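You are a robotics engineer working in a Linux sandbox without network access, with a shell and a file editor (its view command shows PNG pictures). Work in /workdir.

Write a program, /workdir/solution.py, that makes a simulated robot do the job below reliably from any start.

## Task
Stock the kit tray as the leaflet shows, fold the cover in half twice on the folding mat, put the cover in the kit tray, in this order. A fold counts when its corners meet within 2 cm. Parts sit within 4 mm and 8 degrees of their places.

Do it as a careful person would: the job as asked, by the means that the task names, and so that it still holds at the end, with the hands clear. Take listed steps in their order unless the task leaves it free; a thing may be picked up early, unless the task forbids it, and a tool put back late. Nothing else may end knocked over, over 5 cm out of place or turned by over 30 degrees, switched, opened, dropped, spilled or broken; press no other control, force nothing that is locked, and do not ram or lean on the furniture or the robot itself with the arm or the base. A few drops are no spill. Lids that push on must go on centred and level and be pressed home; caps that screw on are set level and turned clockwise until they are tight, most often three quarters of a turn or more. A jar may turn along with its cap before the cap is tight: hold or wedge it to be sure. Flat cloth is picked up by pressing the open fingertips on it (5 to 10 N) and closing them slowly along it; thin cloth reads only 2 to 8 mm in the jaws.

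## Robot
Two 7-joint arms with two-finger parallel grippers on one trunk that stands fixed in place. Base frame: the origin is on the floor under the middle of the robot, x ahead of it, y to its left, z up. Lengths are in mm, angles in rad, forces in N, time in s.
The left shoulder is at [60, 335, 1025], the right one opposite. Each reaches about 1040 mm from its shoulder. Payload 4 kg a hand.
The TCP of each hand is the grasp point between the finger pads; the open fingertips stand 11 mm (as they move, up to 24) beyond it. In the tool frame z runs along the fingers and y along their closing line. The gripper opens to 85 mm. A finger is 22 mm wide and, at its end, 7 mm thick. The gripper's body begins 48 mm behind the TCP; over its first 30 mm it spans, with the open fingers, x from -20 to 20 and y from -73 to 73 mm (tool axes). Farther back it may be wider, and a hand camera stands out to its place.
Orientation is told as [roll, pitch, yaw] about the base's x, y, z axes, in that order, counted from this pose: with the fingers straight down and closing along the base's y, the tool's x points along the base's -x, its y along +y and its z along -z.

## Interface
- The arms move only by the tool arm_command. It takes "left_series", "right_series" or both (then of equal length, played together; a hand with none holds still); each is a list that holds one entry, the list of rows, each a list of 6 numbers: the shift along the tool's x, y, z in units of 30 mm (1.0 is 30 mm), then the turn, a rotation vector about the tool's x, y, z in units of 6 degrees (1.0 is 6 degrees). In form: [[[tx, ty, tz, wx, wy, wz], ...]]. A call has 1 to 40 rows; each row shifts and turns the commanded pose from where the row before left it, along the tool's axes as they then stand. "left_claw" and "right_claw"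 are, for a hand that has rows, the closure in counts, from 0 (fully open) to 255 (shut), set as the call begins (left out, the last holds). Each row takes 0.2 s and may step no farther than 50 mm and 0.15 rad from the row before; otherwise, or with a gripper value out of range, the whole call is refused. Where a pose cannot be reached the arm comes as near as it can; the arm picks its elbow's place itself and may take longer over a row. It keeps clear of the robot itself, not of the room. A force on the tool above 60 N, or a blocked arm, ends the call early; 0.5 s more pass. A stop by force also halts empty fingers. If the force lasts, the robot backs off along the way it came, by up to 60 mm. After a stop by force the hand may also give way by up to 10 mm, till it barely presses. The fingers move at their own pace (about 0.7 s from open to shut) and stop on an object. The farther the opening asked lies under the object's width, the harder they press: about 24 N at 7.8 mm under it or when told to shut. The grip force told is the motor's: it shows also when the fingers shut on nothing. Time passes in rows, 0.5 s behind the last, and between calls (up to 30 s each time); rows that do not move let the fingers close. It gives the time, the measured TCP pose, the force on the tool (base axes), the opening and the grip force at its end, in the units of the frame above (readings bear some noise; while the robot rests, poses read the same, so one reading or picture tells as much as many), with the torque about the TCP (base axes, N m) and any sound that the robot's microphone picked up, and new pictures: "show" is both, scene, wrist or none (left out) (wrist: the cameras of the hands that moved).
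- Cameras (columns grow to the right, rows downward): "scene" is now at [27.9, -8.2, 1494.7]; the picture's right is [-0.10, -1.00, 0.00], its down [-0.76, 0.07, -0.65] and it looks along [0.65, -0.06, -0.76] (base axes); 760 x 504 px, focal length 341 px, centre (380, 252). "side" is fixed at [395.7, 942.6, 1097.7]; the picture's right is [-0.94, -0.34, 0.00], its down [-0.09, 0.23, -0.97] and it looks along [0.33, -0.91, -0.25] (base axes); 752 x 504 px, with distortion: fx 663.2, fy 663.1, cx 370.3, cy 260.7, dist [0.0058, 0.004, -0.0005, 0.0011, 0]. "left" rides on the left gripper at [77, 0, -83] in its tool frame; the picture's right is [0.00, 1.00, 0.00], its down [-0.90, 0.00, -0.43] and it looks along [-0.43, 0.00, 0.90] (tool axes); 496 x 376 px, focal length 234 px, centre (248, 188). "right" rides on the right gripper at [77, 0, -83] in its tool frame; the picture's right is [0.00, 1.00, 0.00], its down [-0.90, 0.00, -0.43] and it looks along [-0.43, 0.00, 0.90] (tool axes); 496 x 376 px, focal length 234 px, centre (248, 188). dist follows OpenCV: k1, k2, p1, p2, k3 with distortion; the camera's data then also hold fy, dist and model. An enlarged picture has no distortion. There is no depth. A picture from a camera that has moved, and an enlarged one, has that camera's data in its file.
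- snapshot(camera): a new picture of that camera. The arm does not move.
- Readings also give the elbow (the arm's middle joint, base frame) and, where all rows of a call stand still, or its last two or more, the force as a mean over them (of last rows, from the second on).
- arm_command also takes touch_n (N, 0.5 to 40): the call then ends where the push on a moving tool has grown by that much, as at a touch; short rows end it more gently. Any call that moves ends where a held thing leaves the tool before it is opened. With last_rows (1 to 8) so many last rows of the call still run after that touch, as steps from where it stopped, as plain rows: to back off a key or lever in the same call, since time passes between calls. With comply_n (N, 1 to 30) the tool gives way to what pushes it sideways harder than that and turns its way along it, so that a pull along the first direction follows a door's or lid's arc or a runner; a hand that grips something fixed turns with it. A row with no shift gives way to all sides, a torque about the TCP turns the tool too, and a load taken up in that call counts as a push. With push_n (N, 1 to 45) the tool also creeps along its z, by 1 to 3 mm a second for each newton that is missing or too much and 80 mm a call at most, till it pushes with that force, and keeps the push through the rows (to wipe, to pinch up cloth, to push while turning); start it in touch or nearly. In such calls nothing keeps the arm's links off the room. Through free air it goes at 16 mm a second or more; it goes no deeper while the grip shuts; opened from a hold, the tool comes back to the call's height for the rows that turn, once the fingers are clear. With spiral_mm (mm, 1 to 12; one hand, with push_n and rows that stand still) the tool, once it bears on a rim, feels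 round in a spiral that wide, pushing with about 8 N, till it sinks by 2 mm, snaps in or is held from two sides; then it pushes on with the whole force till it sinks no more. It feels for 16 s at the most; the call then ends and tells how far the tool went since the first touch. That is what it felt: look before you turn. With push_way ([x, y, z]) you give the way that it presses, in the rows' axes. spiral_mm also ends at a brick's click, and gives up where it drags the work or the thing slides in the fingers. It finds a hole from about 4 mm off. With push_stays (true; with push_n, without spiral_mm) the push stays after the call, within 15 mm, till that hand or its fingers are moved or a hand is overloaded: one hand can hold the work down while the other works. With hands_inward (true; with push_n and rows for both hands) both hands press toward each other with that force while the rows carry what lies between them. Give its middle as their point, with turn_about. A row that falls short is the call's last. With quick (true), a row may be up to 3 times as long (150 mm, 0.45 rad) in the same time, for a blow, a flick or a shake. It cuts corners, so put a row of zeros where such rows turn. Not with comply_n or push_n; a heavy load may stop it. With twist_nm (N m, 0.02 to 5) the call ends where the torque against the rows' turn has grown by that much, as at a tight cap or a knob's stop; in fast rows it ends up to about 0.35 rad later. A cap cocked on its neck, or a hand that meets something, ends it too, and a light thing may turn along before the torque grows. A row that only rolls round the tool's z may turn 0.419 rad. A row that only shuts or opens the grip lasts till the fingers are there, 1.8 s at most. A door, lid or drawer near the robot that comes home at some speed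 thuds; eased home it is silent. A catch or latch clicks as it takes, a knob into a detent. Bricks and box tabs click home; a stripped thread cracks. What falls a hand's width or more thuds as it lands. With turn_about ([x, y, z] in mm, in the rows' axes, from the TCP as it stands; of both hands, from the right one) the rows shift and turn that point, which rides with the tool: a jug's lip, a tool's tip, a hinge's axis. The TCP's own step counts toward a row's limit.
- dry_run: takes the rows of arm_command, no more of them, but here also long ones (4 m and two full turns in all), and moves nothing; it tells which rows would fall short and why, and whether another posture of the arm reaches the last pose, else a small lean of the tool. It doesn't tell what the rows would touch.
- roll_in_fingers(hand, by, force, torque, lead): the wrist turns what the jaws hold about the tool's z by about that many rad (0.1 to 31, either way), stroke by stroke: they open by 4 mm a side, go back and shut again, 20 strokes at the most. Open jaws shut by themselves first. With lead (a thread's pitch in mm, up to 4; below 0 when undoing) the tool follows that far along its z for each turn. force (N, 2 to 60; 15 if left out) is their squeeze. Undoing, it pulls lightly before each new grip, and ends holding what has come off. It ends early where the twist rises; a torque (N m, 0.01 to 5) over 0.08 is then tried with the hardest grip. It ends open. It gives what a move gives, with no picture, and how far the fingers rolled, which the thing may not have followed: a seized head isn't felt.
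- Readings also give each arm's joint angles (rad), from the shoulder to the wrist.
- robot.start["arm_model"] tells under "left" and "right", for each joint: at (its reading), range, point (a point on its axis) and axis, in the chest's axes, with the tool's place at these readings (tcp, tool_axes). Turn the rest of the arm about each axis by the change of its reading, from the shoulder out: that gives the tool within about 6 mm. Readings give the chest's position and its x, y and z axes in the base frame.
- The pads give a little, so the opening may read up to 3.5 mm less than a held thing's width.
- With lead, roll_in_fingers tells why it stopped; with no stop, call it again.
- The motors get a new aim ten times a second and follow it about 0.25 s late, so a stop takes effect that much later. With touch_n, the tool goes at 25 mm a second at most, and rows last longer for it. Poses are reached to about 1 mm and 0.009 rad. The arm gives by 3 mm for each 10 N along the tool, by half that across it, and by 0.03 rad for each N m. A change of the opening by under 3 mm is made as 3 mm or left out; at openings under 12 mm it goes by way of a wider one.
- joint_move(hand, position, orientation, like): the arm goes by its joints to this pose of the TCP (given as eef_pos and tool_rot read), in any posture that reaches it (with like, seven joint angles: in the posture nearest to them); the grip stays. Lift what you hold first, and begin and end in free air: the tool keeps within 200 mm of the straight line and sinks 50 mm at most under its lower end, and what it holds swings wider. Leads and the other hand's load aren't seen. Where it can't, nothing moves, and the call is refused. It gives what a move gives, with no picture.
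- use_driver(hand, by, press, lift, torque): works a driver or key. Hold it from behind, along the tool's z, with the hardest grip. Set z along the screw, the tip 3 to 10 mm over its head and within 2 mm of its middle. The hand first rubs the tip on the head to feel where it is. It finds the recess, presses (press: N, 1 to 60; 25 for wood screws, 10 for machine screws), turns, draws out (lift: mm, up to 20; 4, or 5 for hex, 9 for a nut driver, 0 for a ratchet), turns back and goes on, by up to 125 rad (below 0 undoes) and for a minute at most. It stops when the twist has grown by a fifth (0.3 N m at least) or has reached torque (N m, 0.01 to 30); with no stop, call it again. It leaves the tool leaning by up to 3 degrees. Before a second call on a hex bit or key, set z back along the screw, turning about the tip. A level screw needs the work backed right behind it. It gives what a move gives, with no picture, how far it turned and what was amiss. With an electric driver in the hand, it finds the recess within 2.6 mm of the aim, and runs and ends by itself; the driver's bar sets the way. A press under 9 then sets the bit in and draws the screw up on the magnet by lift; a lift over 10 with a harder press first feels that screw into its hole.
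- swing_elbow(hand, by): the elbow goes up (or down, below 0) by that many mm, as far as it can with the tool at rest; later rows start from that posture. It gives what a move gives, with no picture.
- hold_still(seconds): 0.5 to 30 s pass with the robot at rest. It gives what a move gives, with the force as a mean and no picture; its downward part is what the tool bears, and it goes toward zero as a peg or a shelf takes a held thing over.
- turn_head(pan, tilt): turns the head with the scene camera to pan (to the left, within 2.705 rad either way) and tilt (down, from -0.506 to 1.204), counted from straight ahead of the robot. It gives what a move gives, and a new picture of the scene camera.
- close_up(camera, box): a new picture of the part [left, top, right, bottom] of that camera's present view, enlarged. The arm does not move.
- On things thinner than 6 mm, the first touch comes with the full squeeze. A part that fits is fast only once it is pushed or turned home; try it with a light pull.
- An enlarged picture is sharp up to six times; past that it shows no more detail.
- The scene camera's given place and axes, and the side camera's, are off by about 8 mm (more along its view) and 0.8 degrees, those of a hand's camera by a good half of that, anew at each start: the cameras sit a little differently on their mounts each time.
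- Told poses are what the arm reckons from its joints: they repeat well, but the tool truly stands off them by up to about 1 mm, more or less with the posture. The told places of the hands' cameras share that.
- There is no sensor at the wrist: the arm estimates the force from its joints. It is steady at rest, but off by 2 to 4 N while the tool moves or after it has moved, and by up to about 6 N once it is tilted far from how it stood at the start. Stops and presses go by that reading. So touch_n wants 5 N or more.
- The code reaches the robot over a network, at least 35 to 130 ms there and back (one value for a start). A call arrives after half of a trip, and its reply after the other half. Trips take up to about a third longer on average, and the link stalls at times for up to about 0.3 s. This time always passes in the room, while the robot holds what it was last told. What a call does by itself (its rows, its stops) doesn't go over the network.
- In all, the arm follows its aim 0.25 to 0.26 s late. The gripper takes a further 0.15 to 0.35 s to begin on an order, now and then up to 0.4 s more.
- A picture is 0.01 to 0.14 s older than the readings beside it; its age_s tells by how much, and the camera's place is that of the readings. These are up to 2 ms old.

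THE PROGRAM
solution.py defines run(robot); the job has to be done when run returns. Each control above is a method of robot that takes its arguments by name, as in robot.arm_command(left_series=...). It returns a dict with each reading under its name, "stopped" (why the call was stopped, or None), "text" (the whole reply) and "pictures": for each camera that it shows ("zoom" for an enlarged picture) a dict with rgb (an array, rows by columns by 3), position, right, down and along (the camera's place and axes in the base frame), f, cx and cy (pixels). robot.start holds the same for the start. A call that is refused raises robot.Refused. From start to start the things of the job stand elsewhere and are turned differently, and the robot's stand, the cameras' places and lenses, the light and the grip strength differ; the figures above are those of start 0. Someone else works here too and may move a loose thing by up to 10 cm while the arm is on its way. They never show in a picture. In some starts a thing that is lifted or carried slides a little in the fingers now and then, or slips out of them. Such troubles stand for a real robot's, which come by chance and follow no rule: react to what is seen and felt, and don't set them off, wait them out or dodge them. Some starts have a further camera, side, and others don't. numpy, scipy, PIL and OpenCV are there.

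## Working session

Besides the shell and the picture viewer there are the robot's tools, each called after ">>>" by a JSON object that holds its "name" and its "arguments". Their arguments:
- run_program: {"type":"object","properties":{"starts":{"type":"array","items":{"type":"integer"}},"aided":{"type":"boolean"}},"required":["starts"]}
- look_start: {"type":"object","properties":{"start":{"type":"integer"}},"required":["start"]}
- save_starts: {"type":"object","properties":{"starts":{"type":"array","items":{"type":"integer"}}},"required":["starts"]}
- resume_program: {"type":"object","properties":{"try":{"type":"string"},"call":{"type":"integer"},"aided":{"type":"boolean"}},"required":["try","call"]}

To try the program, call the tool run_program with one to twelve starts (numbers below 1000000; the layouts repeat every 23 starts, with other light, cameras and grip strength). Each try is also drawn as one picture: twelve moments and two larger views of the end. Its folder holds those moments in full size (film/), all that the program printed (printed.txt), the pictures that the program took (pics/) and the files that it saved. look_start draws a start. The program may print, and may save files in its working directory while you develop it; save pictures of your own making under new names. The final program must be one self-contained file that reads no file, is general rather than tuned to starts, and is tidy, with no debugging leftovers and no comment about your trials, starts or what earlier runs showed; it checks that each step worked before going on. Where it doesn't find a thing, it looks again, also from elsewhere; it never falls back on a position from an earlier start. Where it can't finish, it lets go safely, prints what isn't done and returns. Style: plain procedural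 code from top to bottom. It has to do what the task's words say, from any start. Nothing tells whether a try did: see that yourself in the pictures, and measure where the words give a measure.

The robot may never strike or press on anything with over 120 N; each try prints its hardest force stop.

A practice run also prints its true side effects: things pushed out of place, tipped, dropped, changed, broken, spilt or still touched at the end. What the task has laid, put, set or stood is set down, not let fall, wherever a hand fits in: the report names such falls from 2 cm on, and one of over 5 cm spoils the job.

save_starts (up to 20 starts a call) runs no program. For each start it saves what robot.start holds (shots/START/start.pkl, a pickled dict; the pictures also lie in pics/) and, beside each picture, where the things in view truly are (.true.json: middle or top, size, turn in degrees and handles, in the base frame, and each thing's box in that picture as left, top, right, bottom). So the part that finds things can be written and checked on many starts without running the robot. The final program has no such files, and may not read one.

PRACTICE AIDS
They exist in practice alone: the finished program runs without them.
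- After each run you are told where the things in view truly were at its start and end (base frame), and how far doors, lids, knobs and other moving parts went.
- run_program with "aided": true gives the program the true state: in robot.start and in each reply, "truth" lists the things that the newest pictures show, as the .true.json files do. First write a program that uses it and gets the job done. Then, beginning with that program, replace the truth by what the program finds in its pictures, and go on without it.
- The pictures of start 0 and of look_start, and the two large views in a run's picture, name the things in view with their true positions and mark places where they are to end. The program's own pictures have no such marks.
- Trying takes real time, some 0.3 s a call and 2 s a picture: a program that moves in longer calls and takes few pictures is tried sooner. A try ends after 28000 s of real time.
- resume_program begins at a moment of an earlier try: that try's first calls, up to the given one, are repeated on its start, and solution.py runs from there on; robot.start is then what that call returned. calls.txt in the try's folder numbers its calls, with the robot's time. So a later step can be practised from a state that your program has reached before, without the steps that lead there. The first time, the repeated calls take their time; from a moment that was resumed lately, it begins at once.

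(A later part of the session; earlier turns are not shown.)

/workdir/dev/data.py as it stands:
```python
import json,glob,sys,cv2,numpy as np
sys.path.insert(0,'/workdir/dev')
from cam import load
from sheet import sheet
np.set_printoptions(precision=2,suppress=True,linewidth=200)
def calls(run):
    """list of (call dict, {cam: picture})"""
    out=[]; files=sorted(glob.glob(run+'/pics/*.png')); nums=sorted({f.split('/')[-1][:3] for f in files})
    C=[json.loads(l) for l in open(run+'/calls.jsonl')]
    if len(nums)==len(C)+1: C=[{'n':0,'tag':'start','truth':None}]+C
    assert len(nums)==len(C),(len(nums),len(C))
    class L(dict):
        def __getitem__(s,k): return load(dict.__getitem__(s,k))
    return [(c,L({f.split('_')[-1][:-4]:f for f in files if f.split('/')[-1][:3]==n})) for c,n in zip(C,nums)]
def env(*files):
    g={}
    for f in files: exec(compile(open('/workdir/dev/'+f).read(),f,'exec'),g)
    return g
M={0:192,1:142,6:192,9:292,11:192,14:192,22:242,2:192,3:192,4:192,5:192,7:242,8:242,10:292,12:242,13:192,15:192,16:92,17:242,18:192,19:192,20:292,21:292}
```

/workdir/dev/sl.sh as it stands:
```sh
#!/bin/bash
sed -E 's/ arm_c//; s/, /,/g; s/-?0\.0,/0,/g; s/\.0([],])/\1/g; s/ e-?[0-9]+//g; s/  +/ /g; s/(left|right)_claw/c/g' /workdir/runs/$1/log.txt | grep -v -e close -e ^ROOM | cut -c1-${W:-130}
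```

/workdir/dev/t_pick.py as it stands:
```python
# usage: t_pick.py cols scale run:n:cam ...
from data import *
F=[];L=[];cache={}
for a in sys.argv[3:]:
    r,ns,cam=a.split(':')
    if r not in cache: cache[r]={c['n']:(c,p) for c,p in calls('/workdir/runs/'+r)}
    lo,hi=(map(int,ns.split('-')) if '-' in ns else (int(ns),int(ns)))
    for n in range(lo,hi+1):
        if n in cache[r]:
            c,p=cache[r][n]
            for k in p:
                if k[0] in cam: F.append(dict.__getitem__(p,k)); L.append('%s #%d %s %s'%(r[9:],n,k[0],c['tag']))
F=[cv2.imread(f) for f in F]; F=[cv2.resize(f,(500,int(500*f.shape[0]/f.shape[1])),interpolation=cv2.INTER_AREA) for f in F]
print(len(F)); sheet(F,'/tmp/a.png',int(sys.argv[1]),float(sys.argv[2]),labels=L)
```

>>> {"name": "run_program", "arguments": {"starts": [16,1,2,13,8,17,10,20], "aided": true}}

```text
start 16: the program ran to its end; ended at 182 s after 145 calls; force stops 0; side effects: none; picture: runs/032_start16/film.png
truly, at the start (base frame, mm): thread spool middle [566.0, -448.0, 773.0], turned 49.0 degrees; webbing coil middle [543.0, -212.0, 752.0], turned -106.0 degrees; piping reel middle [752.0, -212.0, 752.0], turned 132.0 degrees; webbing coil middle [565.0, -528.0, 752.0], turned 67.0 degrees; piping reel middle [558.0, -320.0, 752.0], turned 136.0 degrees; tack box middle [570.0, -678.0, 762.0], turned -79.0 degrees; cover middle [656.0, 75.0, 763.0], its own corners [[756.0, 109.0, 744.0], [692.0, -17.0, 743.0], [668.0, 51.0, 795.0], [538.0, 203.0, 743.0]], 29% lying open; kit tray top [818.0, -448.0, 744.0], turned -90.0 degrees; kit tray middle [778.0, -448.0, 765.0], turned -90.0 degrees
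truly, at the end (base frame, mm): thread spool middle [660.0, -339.0, 777.0], turned 51.0 degrees; webbing coil middle [661.0, -411.0, 781.0], turned -103.0 degrees; piping reel middle [660.0, -483.0, 781.0], turned 129.0 degrees; webbing coil middle [660.0, -411.0, 756.0], turned 62.0 degrees; piping reel middle [660.0, -483.0, 756.0], turned 131.0 degrees; tack box middle [662.0, -556.0, 766.0], turned -90.0 degrees; cover middle [656.0, 75.0, 763.0], its own corners [[756.0, 109.0, 744.0], [692.0, -17.0, 743.0], [668.0, 51.0, 795.0], [538.0, 203.0, 743.0]], 29% lying open; folding mat top [718.0, 92.0, 742.0], turned -90.0 degrees; kit tray top [818.0, -448.0, 744.0], turned -90.0 degrees
not done the table's edge was not found

start 1: the program ran to its end; ended at 147 s after 124 calls; force stops 0; side effects: none; picture: runs/032_start1/film.png
truly, at the start (base frame, mm): thread spool middle [567.0, -433.0, 773.0], turned 112.0 degrees; webbing coil middle [657.0, -196.0, 752.0], turned 8.0 degrees; piping reel middle [560.0, -214.0, 752.0], turned -111.0 degrees; webbing coil middle [526.0, -599.0, 752.0], turned 162.0 degrees; piping reel middle [558.0, -349.0, 752.0], turned 47.0 degrees; tack box middle [632.0, -630.0, 762.0], turned 128.0 degrees; cover middle [684.0, 142.0, 766.0], its own corners [[754.0, 195.0, 743.0], [732.0, 60.0, 743.0], [674.0, 114.0, 801.0], [604.0, 206.0, 743.0]], 20% lying open; kit tray top [818.0, -398.0, 744.0], turned -90.0 degrees; kit tray middle [778.0, -398.0, 765.0], turned -90.0 degrees
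truly, at the end (base frame, mm): thread spool middle [660.0, -290.0, 777.0], turned 116.0 degrees; webbing coil middle [659.0, -361.0, 756.0], turned 2.0 degrees; piping reel middle [660.0, -433.0, 756.0], turned -115.0 degrees; webbing coil middle [659.0, -362.0, 781.0], turned 165.0 degrees; piping reel middle [659.0, -434.0, 781.0], turned 48.0 degrees; tack box middle [658.0, -505.0, 766.0], turned 90.0 degrees; cover middle [684.0, 142.0, 766.0], its own corners [[754.0, 195.0, 743.0], [732.0, 60.0, 743.0], [674.0, 114.0, 801.0], [604.0, 206.0, 743.0]], 20% lying open; folding mat top [718.0, 142.0, 742.0], turned -90.0 degrees; kit tray top [818.0, -398.0, 744.0], turned -90.0 degrees
not done the table's edge was not found

start 2: the program ran to its end; ended at 474 s after 265 calls; force stops 0; side effects: none; picture: runs/032_start2/film.png
truly, at the start (base frame, mm): thread spool middle [536.0, -335.0, 773.0], turned -91.0 degrees; webbing coil middle [626.0, -126.0, 752.0], turned -74.0 degrees; piping reel middle [550.0, -145.0, 752.0], turned -75.0 degrees; webbing coil middle [544.0, -426.0, 752.0], turned 173.0 degrees; piping reel middle [554.0, -262.0, 752.0], turned -90.0 degrees; tack box middle [650.0, -558.0, 762.0], turned -150.0 degrees; cover middle [687.0, 155.0, 764.0], its own corners [[780.0, 174.0, 743.0], [723.0, 51.0, 743.0], [677.0, 105.0, 811.0], [646.0, 234.0, 743.0]], 25% lying open; folding mat top [718.0, 192.0, 742.0], turned -90.0 degrees; kit tray top [818.0, -348.0, 744.0], turned -90.0 degrees; kit tray middle [778.0, -348.0, 765.0], turned -90.0 degrees
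truly, at the end (base frame, mm): thread spool middle [657.0, -242.0, 777.0], turned -88.0 degrees; webbing coil middle [656.0, -314.0, 781.0], turned -71.0 degrees; piping reel middle [656.0, -387.0, 756.0], turned -80.0 degrees; webbing coil middle [658.0, -314.0, 756.0], turned 168.0 degrees; piping reel middle [656.0, -386.0, 781.0], turned -88.0 degrees; tack box middle [656.0, -459.0, 766.0], turned -90.0 degrees; cover middle [802.0, -362.0, 748.0], its own corners [[714.0, -279.0, 756.0], [721.0, -263.0, 754.0], [718.0, -262.0, 757.0], [734.0, -264.0, 761.0]], 26% lying open; folding mat top [718.0, 192.0, 742.0], turned -90.0 degrees; kit tray top [814.0, -351.0, 744.0], turned -90.0 degrees; kit tray middle [774.0, -351.0, 765.0], turned -90.0 degrees; leaflet middle [1054.0, -349.0, 873.0], turned -90.0 degrees

start 13: the program ran to its end; ended at 427 s after 243 calls; force stops 0; side effects: none; picture: runs/032_start13/film.png
truly, at the start (base frame, mm): thread spool middle [628.0, -588.0, 773.0], turned -25.0 degrees; webbing coil middle [688.0, -87.0, 752.0], turned -101.0 degrees; piping reel middle [612.0, -156.0, 752.0], turned -15.0 degrees; webbing coil middle [551.0, -501.0, 752.0], turned 123.0 degrees; piping reel middle [531.0, -313.0, 752.0], turned 7.0 degrees; tack box middle [526.0, -604.0, 762.0], turned -178.0 degrees; cover middle [708.0, 252.0, 769.0], its own corners [[805.0, 252.0, 743.0], [704.0, 158.0, 743.0], [751.0, 161.0, 759.0], [677.0, 367.0, 745.0]], 21% lying open; kit tray top [818.0, -348.0, 744.0], turned -90.0 degrees; kit tray middle [778.0, -348.0, 765.0], turned -90.0 degrees
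truly, at the end (base frame, mm): thread spool middle [661.0, -239.0, 777.0], turned -23.0 degrees; webbing coil middle [660.0, -312.0, 781.0], turned -98.0 degrees; piping reel middle [660.0, -383.0, 756.0], turned -34.0 degrees; webbing coil middle [661.0, -311.0, 756.0], turned 117.0 degrees; piping reel middle [660.0, -384.0, 781.0], turned 11.0 degrees; tack box middle [659.0, -456.0, 766.0], turned 90.0 degrees; cover middle [784.0, 58.0, 746.0], its own corners [[674.0, 129.0, 743.0], [676.0, 128.0, 744.0], [683.0, 142.0, 744.0], [677.0, 121.0, 751.0]], 27% lying open; folding mat top [718.0, 192.0, 742.0], turned -90.0 degrees; kit tray top [818.0, -348.0, 744.0], turned -90.0 degrees; kit tray middle [778.0, -348.0, 765.0], turned -90.0 degrees
stow failed

start 8: the program ran to its end; ended at 359 s after 223 calls; force stops 0; side effects: none; picture: runs/032_start8/film.png
truly, at the start (base frame, mm): thread spool middle [565.0, -279.0, 773.0], turned 65.0 degrees; webbing coil middle [562.0, -105.0, 752.0], turned -144.0 degrees; piping reel middle [553.0, -194.0, 752.0], turned -44.0 degrees; webbing coil middle [578.0, -536.0, 752.0], turned -160.0 degrees; piping reel middle [670.0, -79.0, 752.0], turned 112.0 degrees; tack box middle [560.0, -443.0, 762.0], turned 119.0 degrees; cover middle [686.0, 298.0, 765.0], its own corners [[780.0, 302.0, 743.0], [683.0, 206.0, 743.0], [707.0, 258.0, 782.0], [669.0, 453.0, 743.0]], 24% lying open; folding mat top [718.0, 242.0, 742.0], turned -90.0 degrees; kit tray top [818.0, -298.0, 744.0], turned -90.0 degrees; kit tray middle [778.0, -298.0, 765.0], turned -90.0 degrees
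truly, at the end (base frame, mm): thread spool middle [661.0, -190.0, 777.0], turned 68.0 degrees; webbing coil middle [660.0, -262.0, 756.0], turned -150.0 degrees; piping reel middle [660.0, -333.0, 756.0], turned -49.0 degrees; webbing coil middle [661.0, -261.0, 781.0], turned -157.0 degrees; piping reel middle [661.0, -334.0, 781.0], turned 116.0 degrees; tack box middle [660.0, -406.0, 766.0], turned 90.0 degrees; cover middle [784.0, 120.0, 746.0], its own corners [[692.0, 217.0, 752.0], [695.0, 210.0, 743.0], [699.0, 218.0, 743.0], [696.0, 217.0, 744.0]], 26% lying open; folding mat top [718.0, 242.0, 742.0], turned -90.0 degrees; kit tray top [818.0, -298.0, 744.0], turned -90.0 degrees; kit tray middle [778.0, -298.0, 765.0], turned -90.0 degrees
stow failed

start 17: the program ran to its end; ended at 506 s after 283 calls; force stops 0; side effects: none; picture: runs/032_start17/film.png
truly, at the start (base frame, mm): thread spool middle [703.0, -97.0, 773.0], turned 102.0 degrees; webbing coil middle [552.0, -57.0, 752.0], turned -15.0 degrees; piping reel middle [491.0, -150.0, 752.0], turned 32.0 degrees; webbing coil middle [617.0, -513.0, 752.0], turned -151.0 degrees; piping reel middle [561.0, -282.0, 752.0], turned -142.0 degrees; tack box middle [557.0, -380.0, 762.0], turned 46.0 degrees; cover middle [657.0, 202.0, 765.0], its own corners [[742.0, 239.0, 743.0], [683.0, 116.0, 743.0], [686.0, 157.0, 806.0], [566.0, 273.0, 743.0]], 22% lying open; folding mat top [718.0, 242.0, 742.0], turned -90.0 degrees; kit tray top [818.0, -298.0, 744.0], turned -90.0 degrees; kit tray middle [778.0, -298.0, 765.0], turned -90.0 degrees
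truly, at the end (base frame, mm): thread spool middle [660.0, -190.0, 777.0], turned 105.0 degrees; webbing coil middle [661.0, -261.0, 756.0], turned -20.0 degrees; piping reel middle [660.0, -334.0, 781.0], turned 36.0 degrees; webbing coil middle [660.0, -262.0, 781.0], turned -148.0 degrees; piping reel middle [660.0, -334.0, 756.0], turned -147.0 degrees; tack box middle [660.0, -406.0, 766.0], turned 90.0 degrees; cover middle [780.0, 122.0, 746.0], its own corners [[696.0, 219.0, 746.0], [692.0, 221.0, 749.0], [690.0, 221.0, 751.0], [693.0, 214.0, 743.0]], 26% lying open; folding mat top [718.0, 242.0, 742.0], turned -90.0 degrees; kit tray top [818.0, -298.0, 744.0], turned -90.0 degrees; kit tray middle [778.0, -298.0, 765.0], turned -90.0 degrees
fold failed

start 10: the program ran to its end; ended at 699 s after 410 calls; force stops 0; side effects: none; picture: runs/032_start10/film.png
truly, at the start (base frame, mm): thread spool middle [640.0, -40.0, 773.0], turned -153.0 degrees; webbing coil middle [567.0, -219.0, 752.0], turned -69.0 degrees; piping reel middle [531.0, -4.0, 752.0], turned -89.0 degrees; webbing coil middle [559.0, -327.0, 752.0], turned 69.0 degrees; piping reel middle [531.0, -484.0, 752.0], turned -146.0 degrees; tack box middle [620.0, -443.0, 762.0], turned -69.0 degrees; cover middle [696.0, 282.0, 765.0], its own corners [[769.0, 327.0, 743.0], [753.0, 194.0, 743.0], [736.0, 264.0, 766.0], [624.0, 362.0, 743.0]], 19% lying open; folding mat top [718.0, 292.0, 742.0], turned -90.0 degrees; kit tray top [818.0, -248.0, 744.0], turned -90.0 degrees; kit tray middle [778.0, -248.0, 765.0], turned -90.0 degrees
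truly, at the end (base frame, mm): thread spool middle [660.0, -140.0, 777.0], turned -168.0 degrees; webbing coil middle [661.0, -211.0, 781.0], turned -66.0 degrees; piping reel middle [660.0, -284.0, 756.0], turned -95.0 degrees; webbing coil middle [661.0, -211.0, 756.0], turned 64.0 degrees; piping reel middle [660.0, -284.0, 781.0], turned -139.0 degrees; tack box middle [660.0, -356.0, 766.0], turned -90.0 degrees; cover middle [802.0, -257.0, 747.0], its own corners [[711.0, -173.0, 747.0], [719.0, -153.0, 754.0], [724.0, -155.0, 754.0], [717.0, -159.0, 758.0]], 26% lying open; folding mat top [718.0, 292.0, 742.0], turned -90.0 degrees; kit tray top [818.0, -248.0, 744.0], turned -90.0 degrees; kit tray middle [778.0, -248.0, 765.0], turned -90.0 degrees

start 20: the program ran to its end; ended at 492 s after 289 calls; force stops 0; side effects: none; picture: runs/032_start20/film.png
truly, at the start (base frame, mm): thread spool middle [569.0, -408.0, 773.0], turned -30.0 degrees; webbing coil middle [547.0, -51.0, 752.0], turned -69.0 degrees; piping reel middle [668.0, -39.0, 752.0], turned 165.0 degrees; webbing coil middle [703.0, -496.0, 752.0], turned -110.0 degrees; piping reel middle [531.0, -322.0, 752.0], turned 84.0 degrees; tack box middle [530.0, -502.0, 762.0], turned -10.0 degrees; cover middle [678.0, 377.0, 765.0], its own corners [[758.0, 426.0, 743.0], [731.0, 289.0, 743.0], [718.0, 347.0, 799.0], [596.0, 438.0, 743.0]], 24% lying open; folding mat top [718.0, 292.0, 742.0], turned -90.0 degrees; kit tray top [818.0, -248.0, 744.0], turned -90.0 degrees; kit tray middle [778.0, -248.0, 765.0], turned -90.0 degrees
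truly, at the end (base frame, mm): thread spool middle [661.0, -139.0, 777.0], turned -25.0 degrees; webbing coil middle [661.0, -211.0, 756.0], turned -72.0 degrees; piping reel middle [660.0, -284.0, 756.0], turned 159.0 degrees; webbing coil middle [661.0, -211.0, 781.0], turned -107.0 degrees; piping reel middle [660.0, -283.0, 781.0], turned 86.0 degrees; tack box middle [660.0, -355.0, 766.0], turned -90.0 degrees; cover middle [792.0, 161.0, 747.0], its own corners [[707.0, 260.0, 743.0], [686.0, 230.0, 746.0], [697.0, 247.0, 755.0], [693.0, 240.0, 747.0]], 27% lying open; folding mat top [718.0, 292.0, 742.0], turned -90.0 degrees; kit tray top [818.0, -248.0, 744.0], turned -90.0 degrees; kit tray middle [778.0, -248.0, 765.0], turned -90.0 degrees; leaflet middle [1052.0, -300.0, 873.0], turned -89.0 degrees
stow failed
```

```bash
cd /workdir; for s in 16 1 2 13 8 17 10 20; do echo "#### $s"; W=150 dev/sl.sh 032_start$s | grep -E '^(==|C)' | grep -v -e along -e '^C \[' | awk '/^==/{printf "%s;", substr($0,3); next}{print ""; printf "%s", $0}'; echo; done
```

```text
#### 16

C MODE {'inset': 26,'left': 1,'right': -3,'slack': 0,'up': 2,'roll': 1.45,'high': 42} spool 108.0 0.0 0; coil 36.0 0.0 0; reel -36.0 0.0 0; coil 36.0 24.0 0; reel -36.0 25.0 0; box -108.0 0.0 0; box -108.0 0.0 1; edge;
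#### 1

C MODE {'inset': 26,'left': 1,'right': -3,'slack': 0,'up': 2,'roll': 1.45,'high': 42} spool 108.0 0.0 0; coil 36.0 0.0 0; reel -36.0 0.0 0; coil 36.0 24.0 0; reel -36.0 25.0 0; box -108.0 0.0 0; edge;
#### 2

C MODE {'inset': 26,'left': 1,'right': -5,'slack': 0,'up': 2,'roll': 1.45,'high': 42} spool 108.0 0.0 0; coil 36.0 0.0 0; reel -36.0 0.0 0; coil 36.0 24.0 0; reel -36.0 25.0 0; box -108.0 0.0 0; edge;
C edge 488.89872120524694 spread 0; spread 1; spread 2; spread 3; fold 1;
C strip #207 36.5 36.5 [[469,396,745],[477,-9,747],[477,-19,735],[472,393,743]] [4,15,402,405,412,415]
C quad [[460,-16],[641,-12],[642,398],[462,399]] [ 7.48 -2.39 5.9 1.31] ragged 12.2 fold 2;
C gripped #220 2.0 2.3 [[478,388,750],[488,-2,750],[483,-15,740],[479,387,748]] [2,17,389,390,402,403]
C front #224 2.0 2.3 [[416,188,627],[466,184,649],[456,176,639],[418,193,629]] [5,16,42,43,52,54]
C on #227 2.0 2.3 [[498,193,759],[503,187,750],[502,186,753],[496,201,756]] [3,8,10,11,16,16]
C turned #230 2.0 2.3 [[691,344,759],[685,339,750],[684,341,752],[698,347,756]] [3,8,10,11,15,16]
C laid #232 2.0 2.3 [[700,167,759],[694,162,750],[693,164,752],[708,169,756]] [3,8,10,11,16,16]
C packet #237 36.0 36.5 [[700,165,759],[694,160,750],[693,162,752],[708,168,756]] [3,9,10,11,16,17]
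C quad [[696,-32],[879,-31],[872,172],[689,172]] [ 9.27 -3.02 8.68 -1.77] ragged 10.1 stow;
C gathered #247 36.0 3.5 [[700,164,759],[694,160,750],[693,161,752],[708,167,756]] [2,9,10,11,16,16]
C drag1 #251 36.0 3.2 [[711,5,756],[713,18,750],[712,19,753],[728,21,758]] [3,14,14,16,17,23]
C drag2 #253 36.0 3.2 [[711,-73,755],[714,-59,750],[713,-58,752],[729,-57,758]] [2,15,15,17,17,24]
C drag3 #255 36.0 3.2 [[715,-157,753],[720,-144,748],[719,-142,750],[735,-142,755]] [3,14,15,16,16,25]
C drag5 #258 36.0 3.2 [[714,-279,756],[721,-263,754],[718,-262,757],[734,-264,761]] [4,14,16,17,17,25]
C end #265 36.0 85.3 [[714,-279,756],[721,-263,754],[718,-262,757],[734,-264,761]] [4,14,16,17,17,25]
#### 13

C MODE {'inset': 26,'left': 1,'right': -5,'slack': 0,'up': 2,'roll': 1.45,'high': 60} spool 108.0 0.0 0; coil 36.0 0.0 0; reel -36.0 0.0 0; coil 36.0 24.0 0; reel -36.0 25.0 0; box -108.0 0.0 0; edge;
C edge 488.39872120524694 spread 0; spread 1; spread 2; fold 1;
C strip #201 36.4 36.0 [[476,10,748],[477,16,744],[479,370,735],[475,363,741]] [7,10,347,353,354,360]
C quad [[463,8],[683,16],[677,364],[468,367]] [13.05 0.15 2.34 11.06] ragged 10.6 fold 2;
C gripped #214 2.4 2.4 [[483,14,749],[480,18,746],[481,368,739],[481,361,742]] [5,7,343,347,350,354]
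C front #217 2.4 2.4 [[464,171,674],[438,178,673],[443,187,657],[415,177,671]] [19,23,26,31,32,49]
C on #220 2.4 2.4 [[538,167,743],[539,169,744],[525,176,744],[547,170,750]] [2,10,11,15,15,23]
C turned #223 2.4 2.4 [[667,308,743],[670,307,744],[676,321,744],[671,299,751]] [3,10,12,15,15,23]
C laid #225 2.4 2.4 [[674,129,743],[676,129,744],[683,142,744],[677,121,751]] [2,10,11,14,15,22]
C packet #230 36.0 36.4 [[674,129,743],[676,128,744],[683,142,744],[677,121,751]] [2,9,11,15,15,22]
C quad [[689,-38],[895,-29],[892,156],[670,144]] [-1.25 11.85 14.98 9.68] ragged 10.2 stow;
C end #243 36.0 85.3 [[674,129,743],[676,128,744],[683,142,744],[677,121,751]] [2,9,11,15,15,22]
#### 8

C MODE {'inset': 26,'left': 1,'right': -3,'slack': 0,'up': 2,'roll': 1.45,'high': 60} spool 108.0 0.0 0; coil 36.0 0.0 0; reel -36.0 0.0 0; coil 36.0 24.0 0; reel -36.0 25.0 0; box -108.0 0.0 0; edge;
C edge 489.798721205247 spread 0; spread 1; spread 2; fold 1;
C strip #188 36.4 36.4 [[473,449,740],[481,39,740],[482,27,738],[483,445,729]] [12,15,406,410,418,422]
C quad [[461,26],[651,36],[648,444],[460,447]] [16.25 -6.09 14.59 7.81] ragged 15.1 fold 2;
C gripped #201 2.1 2.4 [[480,441,745],[485,45,742],[485,32,740],[480,442,732]] [13,13,396,397,409,410]
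C front #204 2.1 2.4 [[416,191,630],[446,194,649],[430,202,628],[441,213,629]] [15,17,27,28,33,35]
C on #207 2.1 2.4 [[493,194,751],[502,197,743],[492,202,744],[493,199,744]] [3,8,9,10,11,12]
C turned #210 2.1 2.4 [[685,357,752],[687,349,743],[692,358,744],[690,357,744]] [2,8,9,10,10,12]
C laid #212 2.1 2.4 [[692,219,752],[695,212,743],[699,219,743],[696,218,744]] [3,6,8,9,11,11]
C packet #217 36.0 36.4 [[692,217,752],[695,210,743],[699,218,743],[696,217,744]] [3,7,8,8,11,11]
C quad [[699,11],[888,20],[868,226],[693,219]] [15.82 0.76 0.83 1.2 ] ragged 12.6 stow;
C end #223 36.0 85.0 [[692,217,752],[695,210,743],[699,218,743],[696,217,744]] [3,7,8,8,11,11]
#### 17

C MODE {'inset': 26,'left': 1,'right': -5,'slack': 0,'up': 2,'roll': 1.45,'high': 42} spool 108.0 0.0 0; coil 36.0 0.0 0; reel -36.0 0.0 0; coil 36.0 24.0 0; reel -36.0 25.0 0; box -108.0 0.0 0; edge;
C edge 489.19872120524695 spread 0; spread 1; spread 2; spread 3; spread 4; spread 5; fold 1;
C strip #248 36.3 36.3 [[485,26,740],[476,441,733],[475,447,734],[479,31,738]] [6,8,410,415,416,421]
C quad [[465,28],[648,39],[639,443],[465,444]] [ 9.57 -9.95 0.08 2.59] ragged 11.8 fold 2;
C gripped #261 2.7 2.4 [[488,30,741],[476,436,743],[480,438,743],[484,37,742]] [4,8,399,401,406,408]
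C front #264 2.4 2.4 [[435,208,628],[433,202,629],[429,201,629],[437,202,644]] [4,6,9,15,17,17]
C on #267 2.4 2.4 [[492,203,745],[490,199,748],[490,196,750],[498,199,742]] [3,5,7,8,10,11]
C turned #270 2.4 2.4 [[688,356,746],[684,358,749],[682,358,751],[684,351,743]] [2,5,7,8,9,10]
C laid #272 2.4 2.4 [[696,219,746],[692,221,749],[690,221,751],[693,214,743]] [2,5,6,8,9,11]
C packet #277 36.3 36.3 [[696,219,746],[692,221,749],[690,221,751],[693,214,743]] [2,5,6,8,9,11]
C quad [[695,17],[865,24],[870,229],[691,224]] [-4.66 -1.47 5.31 0.56] ragged 25.6
#### 10

C MODE {'inset': 26,'left': 1,'right': -5,'slack': 0,'up': 2,'roll': 1.45,'high': 60} spool 108.0 0.0 0; spool 108.0 0.0 1; spool 108.0 0.0 2; spool 108.0 0.0 3; spool 108.0 0.0 4; spool 108.0 0.0 5; coil 36.0 0.0 0; reel -36.0 0.0 0; coil 36.0 24.0 0; reel -36.0 25.0 0; box -108.0 0.0 0; edge;
C edge 489.19872120524695 spread 0; spread 1; spread 2; spread 3; spread 4; spread 5; spread 6; spread 7; fold 1;
C strip #354 36.4 36.0 [[480,498,730],[479,83,734],[481,77,736],[483,495,727]] [5,6,412,415,418,421]
C quad [[462,78],[646,84],[640,495],[462,500]] [10.11 -3.58 4.36 8.23] ragged 12.6 fold 2;
C gripped #367 2.0 2.4 [[481,489,737],[482,89,740],[484,81,739],[479,491,729]] [8,8,400,402,408,410]
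C front #370 2.0 2.4 [[429,197,628],[441,195,643],[425,208,626],[431,198,624]] [4,11,11,19,21,26]
C on #373 2.0 2.4 [[491,196,746],[501,195,743],[487,205,746],[489,198,746]] [2,7,9,10,12,17]
C turned #376 2.0 2.4 [[680,356,748],[679,347,744],[688,361,747],[682,359,747]] [3,6,9,9,12,16]
C laid #378 2.0 2.4 [[692,272,748],[691,266,744],[699,275,747],[693,274,747]] [2,6,7,7,8,12]
C packet #383 36.0 36.4 [[692,272,748],[691,266,744],[699,275,748],[693,274,747]] [2,6,7,7,8,12]
C quad [[693,69],[872,72],[875,279],[691,275]] [ 4.21 0.03 9.44 -1.01] ragged 14.2 stow;
C gathered #394 36.0 9.6 [[691,270,747],[691,266,743],[699,275,747],[692,273,747]] [3,5,7,8,9,12]
C drag1 #398 36.0 9.6 [[706,100,747],[707,115,748],[715,118,748],[708,114,751]] [3,8,8,14,15,20]
C drag2 #400 36.0 9.6 [[711,27,745],[714,42,748],[722,44,750],[715,41,750]] [2,7,8,15,15,20]
C drag3 #402 36.0 9.6 [[709,-59,742],[715,-38,745],[722,-37,746],[714,-40,746]] [2,7,8,20,22,25]
C drag5 #405 36.0 9.6 [[712,-173,747],[719,-153,754],[724,-155,754],[717,-159,758]] [5,7,9,18,22,22]
C end #410 36.0 85.2 [[711,-173,747],[719,-153,754],[724,-155,754],[717,-159,758]] [5,7,9,18,22,23]
#### 20

C MODE {'inset': 26,'left': 1,'right': -5,'slack': 0,'up': 2,'roll': 1.45,'high': 60} spool 108.0 0.0 0; coil 36.0 0.0 0; coil 36.0 0.0 1; reel -36.0 0.0 0; coil 36.0 24.0 0; reel -36.0 25.0 0; box -108.0 0.0 0; edge;
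C edge 488.798721205247 spread 0; spread 1; spread 2; spread 3; spread 4; fold 1;
C strip #246 36.5 35.8 [[508,91,747],[480,112,737],[474,462,737],[482,447,728]] [19,36,335,350,357,372]
C quad [[469,91],[687,110],[682,463],[463,458]] [12.53 4.79 11.93 18.67] ragged 17.0 fold 2;
C gripped #259 1.9 1.9 [[510,92,747],[487,117,741],[481,459,745],[479,445,734]] [17,34,328,342,354,368]
C front #262 1.9 1.9 [[433,210,642],[432,201,680],[418,201,644],[440,204,651]] [12,17,23,30,38,39]
C on #265 1.9 1.9 [[501,210,743],[532,190,745],[506,201,753],[517,197,745]] [14,14,16,20,29,36]
C turned #268 1.9 1.6 [[701,350,743],[682,320,746],[693,344,754],[689,334,746]] [13,14,15,20,27,35]
C laid #270 1.9 1.6 [[707,261,743],[686,231,745],[698,254,753],[694,244,745]] [13,15,15,21,27,36]
C packet #275 35.8 35.5 [[707,260,743],[686,231,745],[698,254,754],[694,244,745]] [14,15,15,20,27,35]
C quad [[685,77],[897,70],[905,242],[686,266]] [ 5.32 -2.02 13.6 15.22] ragged 15.0 stow;
C end #289 35.8 85.1 [[707,260,743],[686,230,746],[697,247,755],[693,240,747]] [11,12,20,22,24,36]
```

```bash
cd /workdir; for s in 16 1; do W=190 dev/sl.sh 032_start$s | sed -n '/== edge/,$p' | grep -v 'cover \['; done; for s in 13 8 20 10; do echo "## $s"; W=170 dev/sl.sh 032_start$s | sed -n '/== stow/,$p' | grep -v 'cover \[' | head -14; done
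```

```text
== edge
#144 177.9 9 |l [430.4,600,999.9] r[0,0,-3.14] F[1.6,-0.4,-0.2] w85.0 |r [430.3,-300.4,1001.9] r[0,0,3.14] F[0.3,1.2,-0.9] w35.9
#145 182.4 29 c=87 |r [424,-211.8,934.1] r[0.65,0.39,-2.04] F[0.6,-0.5,-1.2] w56.2
 ! right hand out of reach,approached as far as the arm can: row 14 (row 14: joint 4 at its end (1 is at the shoulder); short by 8.0 mm and 0.087 rad)
== edge
#123 142.8 8 |l [429.7,600,1001.8] r[0,0,-3.14] F[-1,0.3,0.4] w85.1 |r [430.3,-300.3,1002.3] r[0,0,3.14] F[0.4,0.6,0.3] w36.4
#124 147.0 29 c=87 |r [422.2,-166.9,927.2] r[0.78,0.35,-1.9] F[2.1,4.1,1.2] w56.3
 ! right hand out of reach,approached as far as the arm can: row 15 (row 15: joint 4 at its end (1 is at the shoulder); short by 3.0 mm and 0.035 rad)
## 13
== stow
#231 408.7 14 c=147 |r [792,-22.2,858.6] r[0,0.28,-3.09] F[-2,0,-0.6] w36.4
#233 410.3 3 |r [792,-43,777.6] r[0,0.27,-3.08] F[-1.8,-0.4,-0.2] w36.4
#234 412.3 7 push_n=8.8 |r [792.7,-42.2,768.9] r[-0.01,0.28,-3.08] F[-1.9,-1,6.9] w37.2
#235 413.8 2 c=174 push_n=8.8 |r [792.5,-38.3,769.8] r[-0.01,0.28,-3.08] F[-4,-0.7,7.8] w27.6
#236 415.0 2 c=201 push_n=8.8 |r [792.2,-33.5,770.5] r[-0.01,0.28,-3.08] F[-3,-0.1,10.2] w18.1
#237 416.5 2 c=228 push_n=8.8 |r [792,-29.4,770.6] r[0,0.28,-3.08] F[-3,-1.3,8.9] w8.4
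#238 418.1 2 c=255 push_n=8.8 |r [792.1,-25.1,770.6] r[-0.01,0.28,-3.08] F[-4.1,-1.8,7.9] w0.0
#239 419.1 2 push_n=8.8 |r [792.1,-25.1,770.6] r[-0.01,0.28,-3.08] F[-4.3,-1.8,7.8] w0.0
#240 421.9 3 c=165 |r [791.7,-25,771.4] r[-0.01,0.28,-3.08] F[-1.2,-0.6,1.2] w30.0
#241 424.1 4 |r [766.6,-23.8,881.8] r[0,0.28,-3.08] F[-1.5,-2.9,-2.6] w30.0
#242 426.9 11 c=0 |r [657.9,-346.8,1042.1] r[0,0.3,-3.14] F[0.1,-0.7,-0.3] w85.3
C end #243 36.0 85.3 [[674,129,743],[676,128,744],[683,142,744],[677,121,751]] [2,9,11,15,15,22]
## 8
== stow
#218 353.0 15 c=147 |r [791,29.2,858.3] r[0,0.36,-3.08] F[-0.5,0.7,0.1] w36.4
#220 354.6 3 c=165 |r [790.6,29.3,858.8] r[0,0.36,-3.08] F[-0.7,1.5,0.4] w30.4
#221 356.5 2 |r [765.7,29.6,890.6] r[0,0.36,-3.09] F[-1.3,2.4,2.1] w30.4
#222 359.2 11 c=0 |r [659.8,-298.6,1041.3] r[0,0.3,-3.13] F[0.2,2.5,-0.2] w85.0
C end #223 36.0 85.0 [[692,217,752],[695,210,743],[699,218,743],[696,217,744]] [3,7,8,8,11,11]
## 20
== stow
#276 471.4 swing hand=right by=300 |r [429.7,-299.5,1000.2] r[0,0,3.14] F[-0.8,0,-1.3] w35.5
 ! right hand out of reach,approached as far as the arm can: row 1
 ! stops so far: 2
#277 475.1 15 c=147 |r [786.3,85.6,856.1] r[0.01,0.5,3.12] F[-0.7,-0.5,-2.2] w35.5
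 ! stops so far: 2
#279 476.6 3 |r [785.4,63.5,777.8] r[0,0.5,3.11] F[-2,-0.7,-1.4] w35.5
 ! stops so far: 2
#280 478.6 7 push_n=7.6 |r [787,65.5,768.7] r[-0.01,0.51,3.11] F[-2.1,-0.3,7.9] w35.8
 ! stops so far: 2
#281 480.1 2 c=174 push_n=7.6 |r [787.1,70.3,769.2] r[-0.01,0.51,3.11] F[-2,-1.6,6.5] w27.5
 ! stops so far: 2
#282 481.7 2 c=201 push_n=7.6 |r [787,74.7,769.6] r[-0.01,0.51,3.12] F[-2.8,0.1,6.9] w17.9
 ! stops so far: 2
## 10
== stow
#384 664.6 swing hand=right by=300 |r [429.4,-298.5,1000.4] r[0,0,3.14] F[0.9,1.4,-0.1] w36.4
 ! right hand out of reach,approached as far as the arm can: row 1
#385 668.4 15 c=147 |r [779.9,81.2,855.9] r[0,0.46,-3.14] F[0.6,0.4,0.2] w36.4
#387 670.0 3 |r [778.5,81.3,776.6] r[0,0.46,3.14] F[0.4,0.2,-1.7] w36.4
#388 672.0 7 push_n=7.3 |r [778.9,82.9,769.7] r[0,0.46,3.13] F[-1,0.6,7.1] w37.2
#389 673.1 2 c=174 push_n=7.3 |r [778.6,87.6,770.5] r[-0.01,0.46,3.13] F[-2.4,-1.8,6] w26.8
#390 674.1 2 c=201 push_n=7.3 |r [779.8,90.2,771.2] r[-0.01,0.46,3.13] F[-1.4,-2.8,7.3] w17.6
#391 675.2 2 c=228 push_n=7.3 |r [781.9,92.8,771.3] r[-0.01,0.46,3.13] F[0.4,-4.3,7] w11.6
#392 676.8 2 c=255 push_n=7.3 |r [782.2,96.4,771.3] r[0,0.47,3.13] F[1.1,-3.3,7.8] w9.6
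#393 677.8 2 push_n=7.3 |r [782.2,96.4,771.3] r[0,0.47,3.13] F[1.4,-3.2,7.9] w9.6
C gathered #394 36.0 9.6 [[691,270,747],[691,266,743],[699,275,747],[692,273,747]] [3,5,7,8,9,12]
#395 679.1 2 |r [783,93.6,771.1] r[-0.21,0.33,3.1] F[1.2,-1.1,2.3] w9.6
#396 681.2 7 |r [804.1,4.3,775.8] r[-0.15,0.3,3.12] F[1.3,0.7,-1.8] w9.6
```

```bash
cd /workdir/dev; python t_pick.py 4 0.8 032_start2:237-265:zr 032_start10:383-410:zr
```

```text
16
```

View /tmp/a.png

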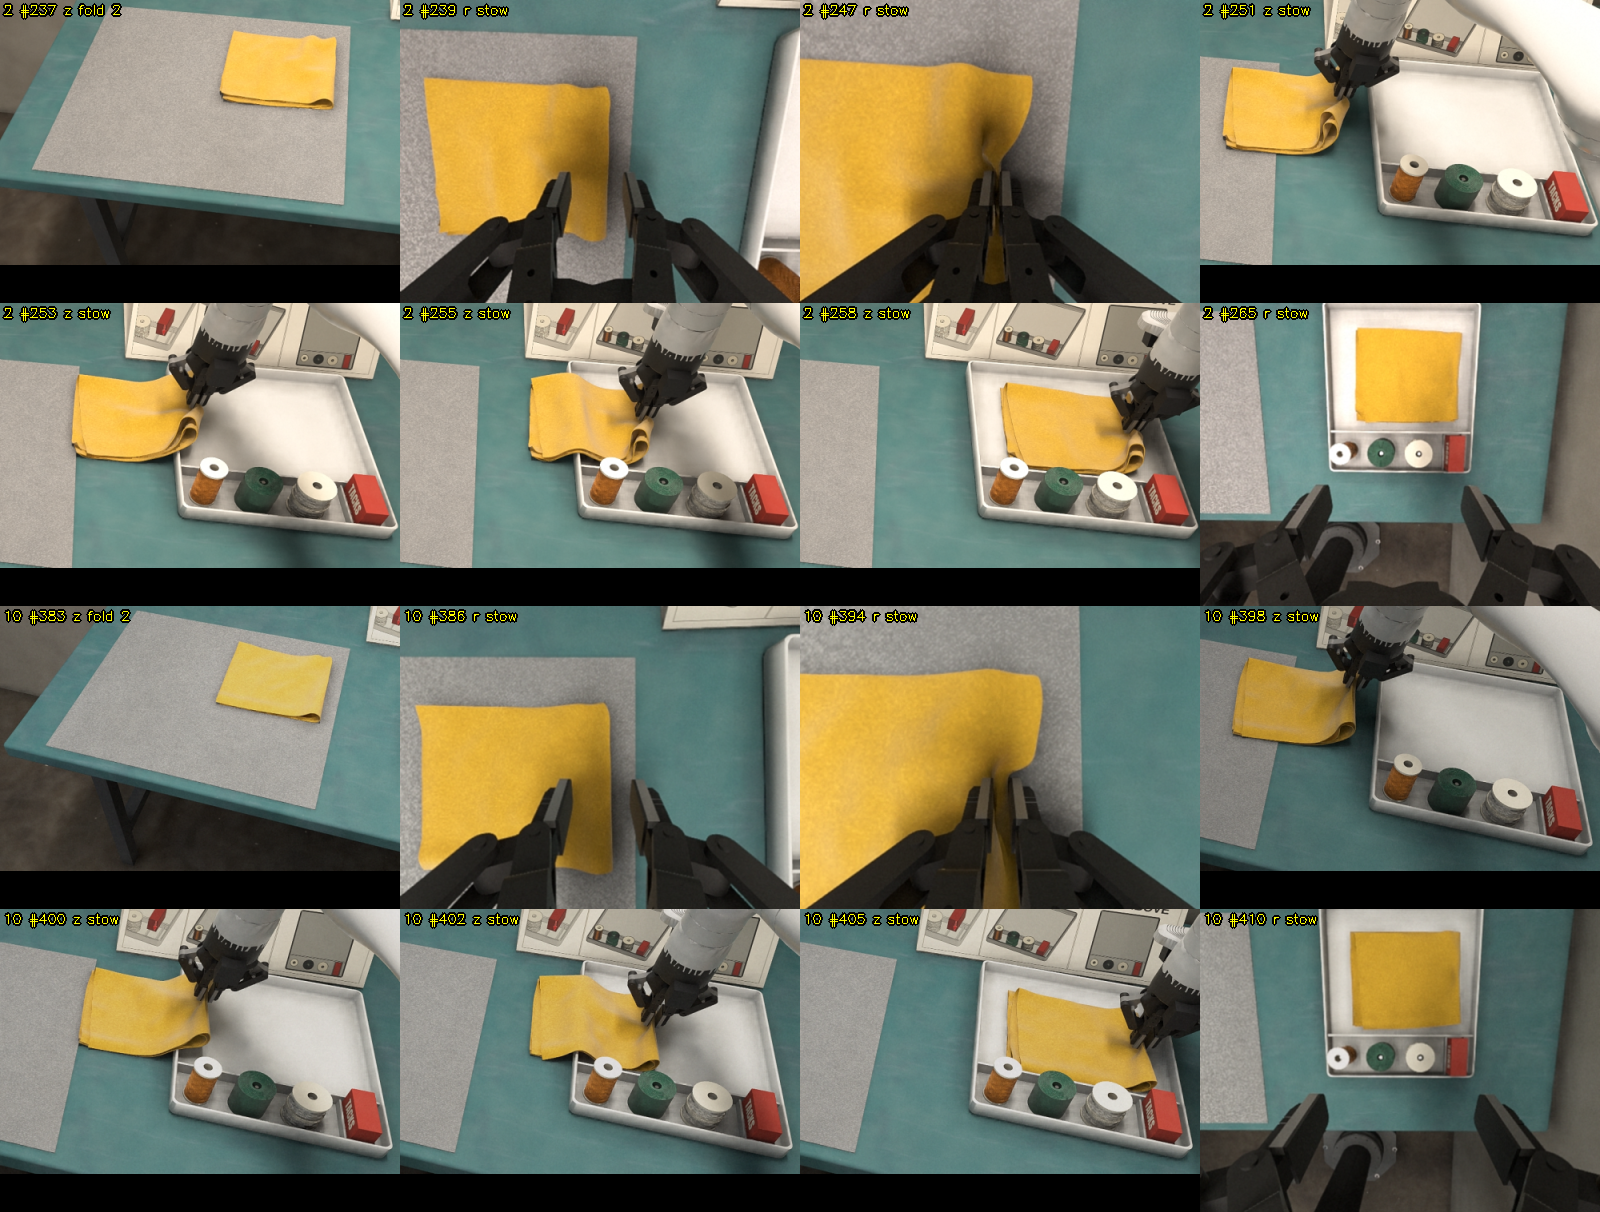

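```bash
cd /workdir/dev; python t_pick.py 4 0.8 032_start13:230-232:zr 032_start8:217-219:zr 032_start20:275-278:zr 032_start17:275-277:z 032_start20:236-247:zlr;  W=170 ./sl.sh 032_start20 | sed -n '/== spread 4/,/== fold 2/p' | cut -c1-150 | grep -v 'stops so'
```

```text
11
== spread 4
#227 367.1 18 c=147 c=147 |l [429.6,599.9,999.7] r[0,0,3.14] F[0,1.7,1.6] w36.5 |r [429.9,-300.9,997] r[-0.01,0,-3.14] F[1.4,-0.4,-1.8] w35.8
quad [[514,45],[930,54],[923,397],[508,399]] [416.37 342.34 415.3 354.44] ragged 9.6
== fold 1
#229 371.3 17 c=147 c=147 |l [717.2,376.7,957.9] r[0,0,1.58] F[-1.8,1.5,0.6] w36.5 |r [713,55.8,959.6] r[-0.03,-0.42,1.64] F[0.5,0,-2] w35.8
 ! right hand out of reach,approached as far as the arm can: row 15 (row 15: joint 4 at its end (1 is at the shoulder); short by 17.0 mm and 0.052 rad
C along [716.71 362.45] 0.01 [-204.5 207.5]
C along [721.95 86.11] 0.01 [-211. 203.5]
#232 373.2 5 c=147 |l [717,375.9,772.6] r[0,0,1.58] F[-1,1.1,1.5] w36.5
#233 375.3 7 push_n=9.5 |l [718.1,375.8,766] r[0,0,1.58] F[-2.8,-0.1,8.9] w36.5
#234 381.5 4 push_n=9.5 c=255 |l [719.7,376.2,767.5] r[-0.01,0,1.58] F[-0.5,-0.9,9.4] w2.6
 cover [[928,53,755],[519,54,743],[529,408,748],[903,406,757]] 0.94 758.0
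#235 383.7 5 c=147 |r [718.2,68,776.2] r[0,-0.44,1.58] F[-0.4,-1.9,0.1] w35.8
#236 385.7 7 push_n=8.1 |r [718.4,68.1,768.3] r[0,-0.44,1.58] F[-0.4,-2.2,8.1] w35.8
#237 388.6 4 push_n=8.1 c=255 |r [720.5,68.8,769.7] r[-0.01,-0.44,1.58] F[0.7,0.9,8] w2.9
 cover [[904,43,755],[530,55,743],[529,407,747],[904,400,758]] 0.91 762.0
#238 392.0 13 |l [719.3,376.5,1001.3] r[-0.01,0,1.58] F[-0.2,1.6,1.4] w2.6 |r [713.8,75.5,998.1] r[-0.3,-0.18,1.61] F[-0.7,-1,-0.9] w1.9
 cover [[741,37,808],[739,59,800],[700,402,784],[724,391,793]] 0.1 992.0
#239 396.3 18 |l [438.7,438.5,875.3] r[0,0,1.57] F[-0.3,-0.6,1] w2.6 |r [438.1,143.5,877.1] r[0,0,1.57] F[-0.4,0.4,-1.1] w1.9
 cover [[461,97,690],[459,117,683],[448,460,657],[464,450,669]] 0.12 872.0
#240 400.1 15 |l [664.3,439.9,779.1] r[-0.01,0,1.57] F[1.1,0,0.9] w2.6 |r [661.7,140.6,779] r[-0.13,-0.1,1.58] F[0,0.3,-1] w1.9
 cover [[508,91,747],[480,112,737],[474,462,739],[480,447,729]] 0.49 773.0
#241 402.0 3 c=165 c=165 |l [664.7,440,779.6] r[0,0,1.57] F[0.7,0.9,0.2] w30.4 |r [661.9,140.2,779.1] r[-0.13,-0.1,1.58] F[0.2,-0.5,-0.6] w30.1
 cover [[508,91,747],[480,112,737],[474,462,737],[482,447,728]] 0.5 773.0
#242 403.4 3 |l [664.5,439.4,867.4] r[0,0,1.57] F[-1.3,-0.1,0.9] w30.4 |r [661.3,139.6,866.7] r[-0.16,-0.12,1.58] F[-1.1,0.1,-1.1] w30.1
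#243 407.0 14 c=147 c=147 |l [429.5,599.5,1000.3] r[0,0,3.14] F[0.5,0.8,0.8] w36.5 |r [428.6,-299.6,1001.8] r[0,0,3.14] F[1.3,0.4,-1.9] w35.8
C strip #246 36.5 35.8 [[508,91,747],[480,112,737],[474,462,737],[482,447,728]] [19,36,335,350,357,372]
C quad [[469,91],[687,110],[682,463],[463,458]] [12.53 4.79 11.93 18.67] ragged 17.0
== fold 2
```

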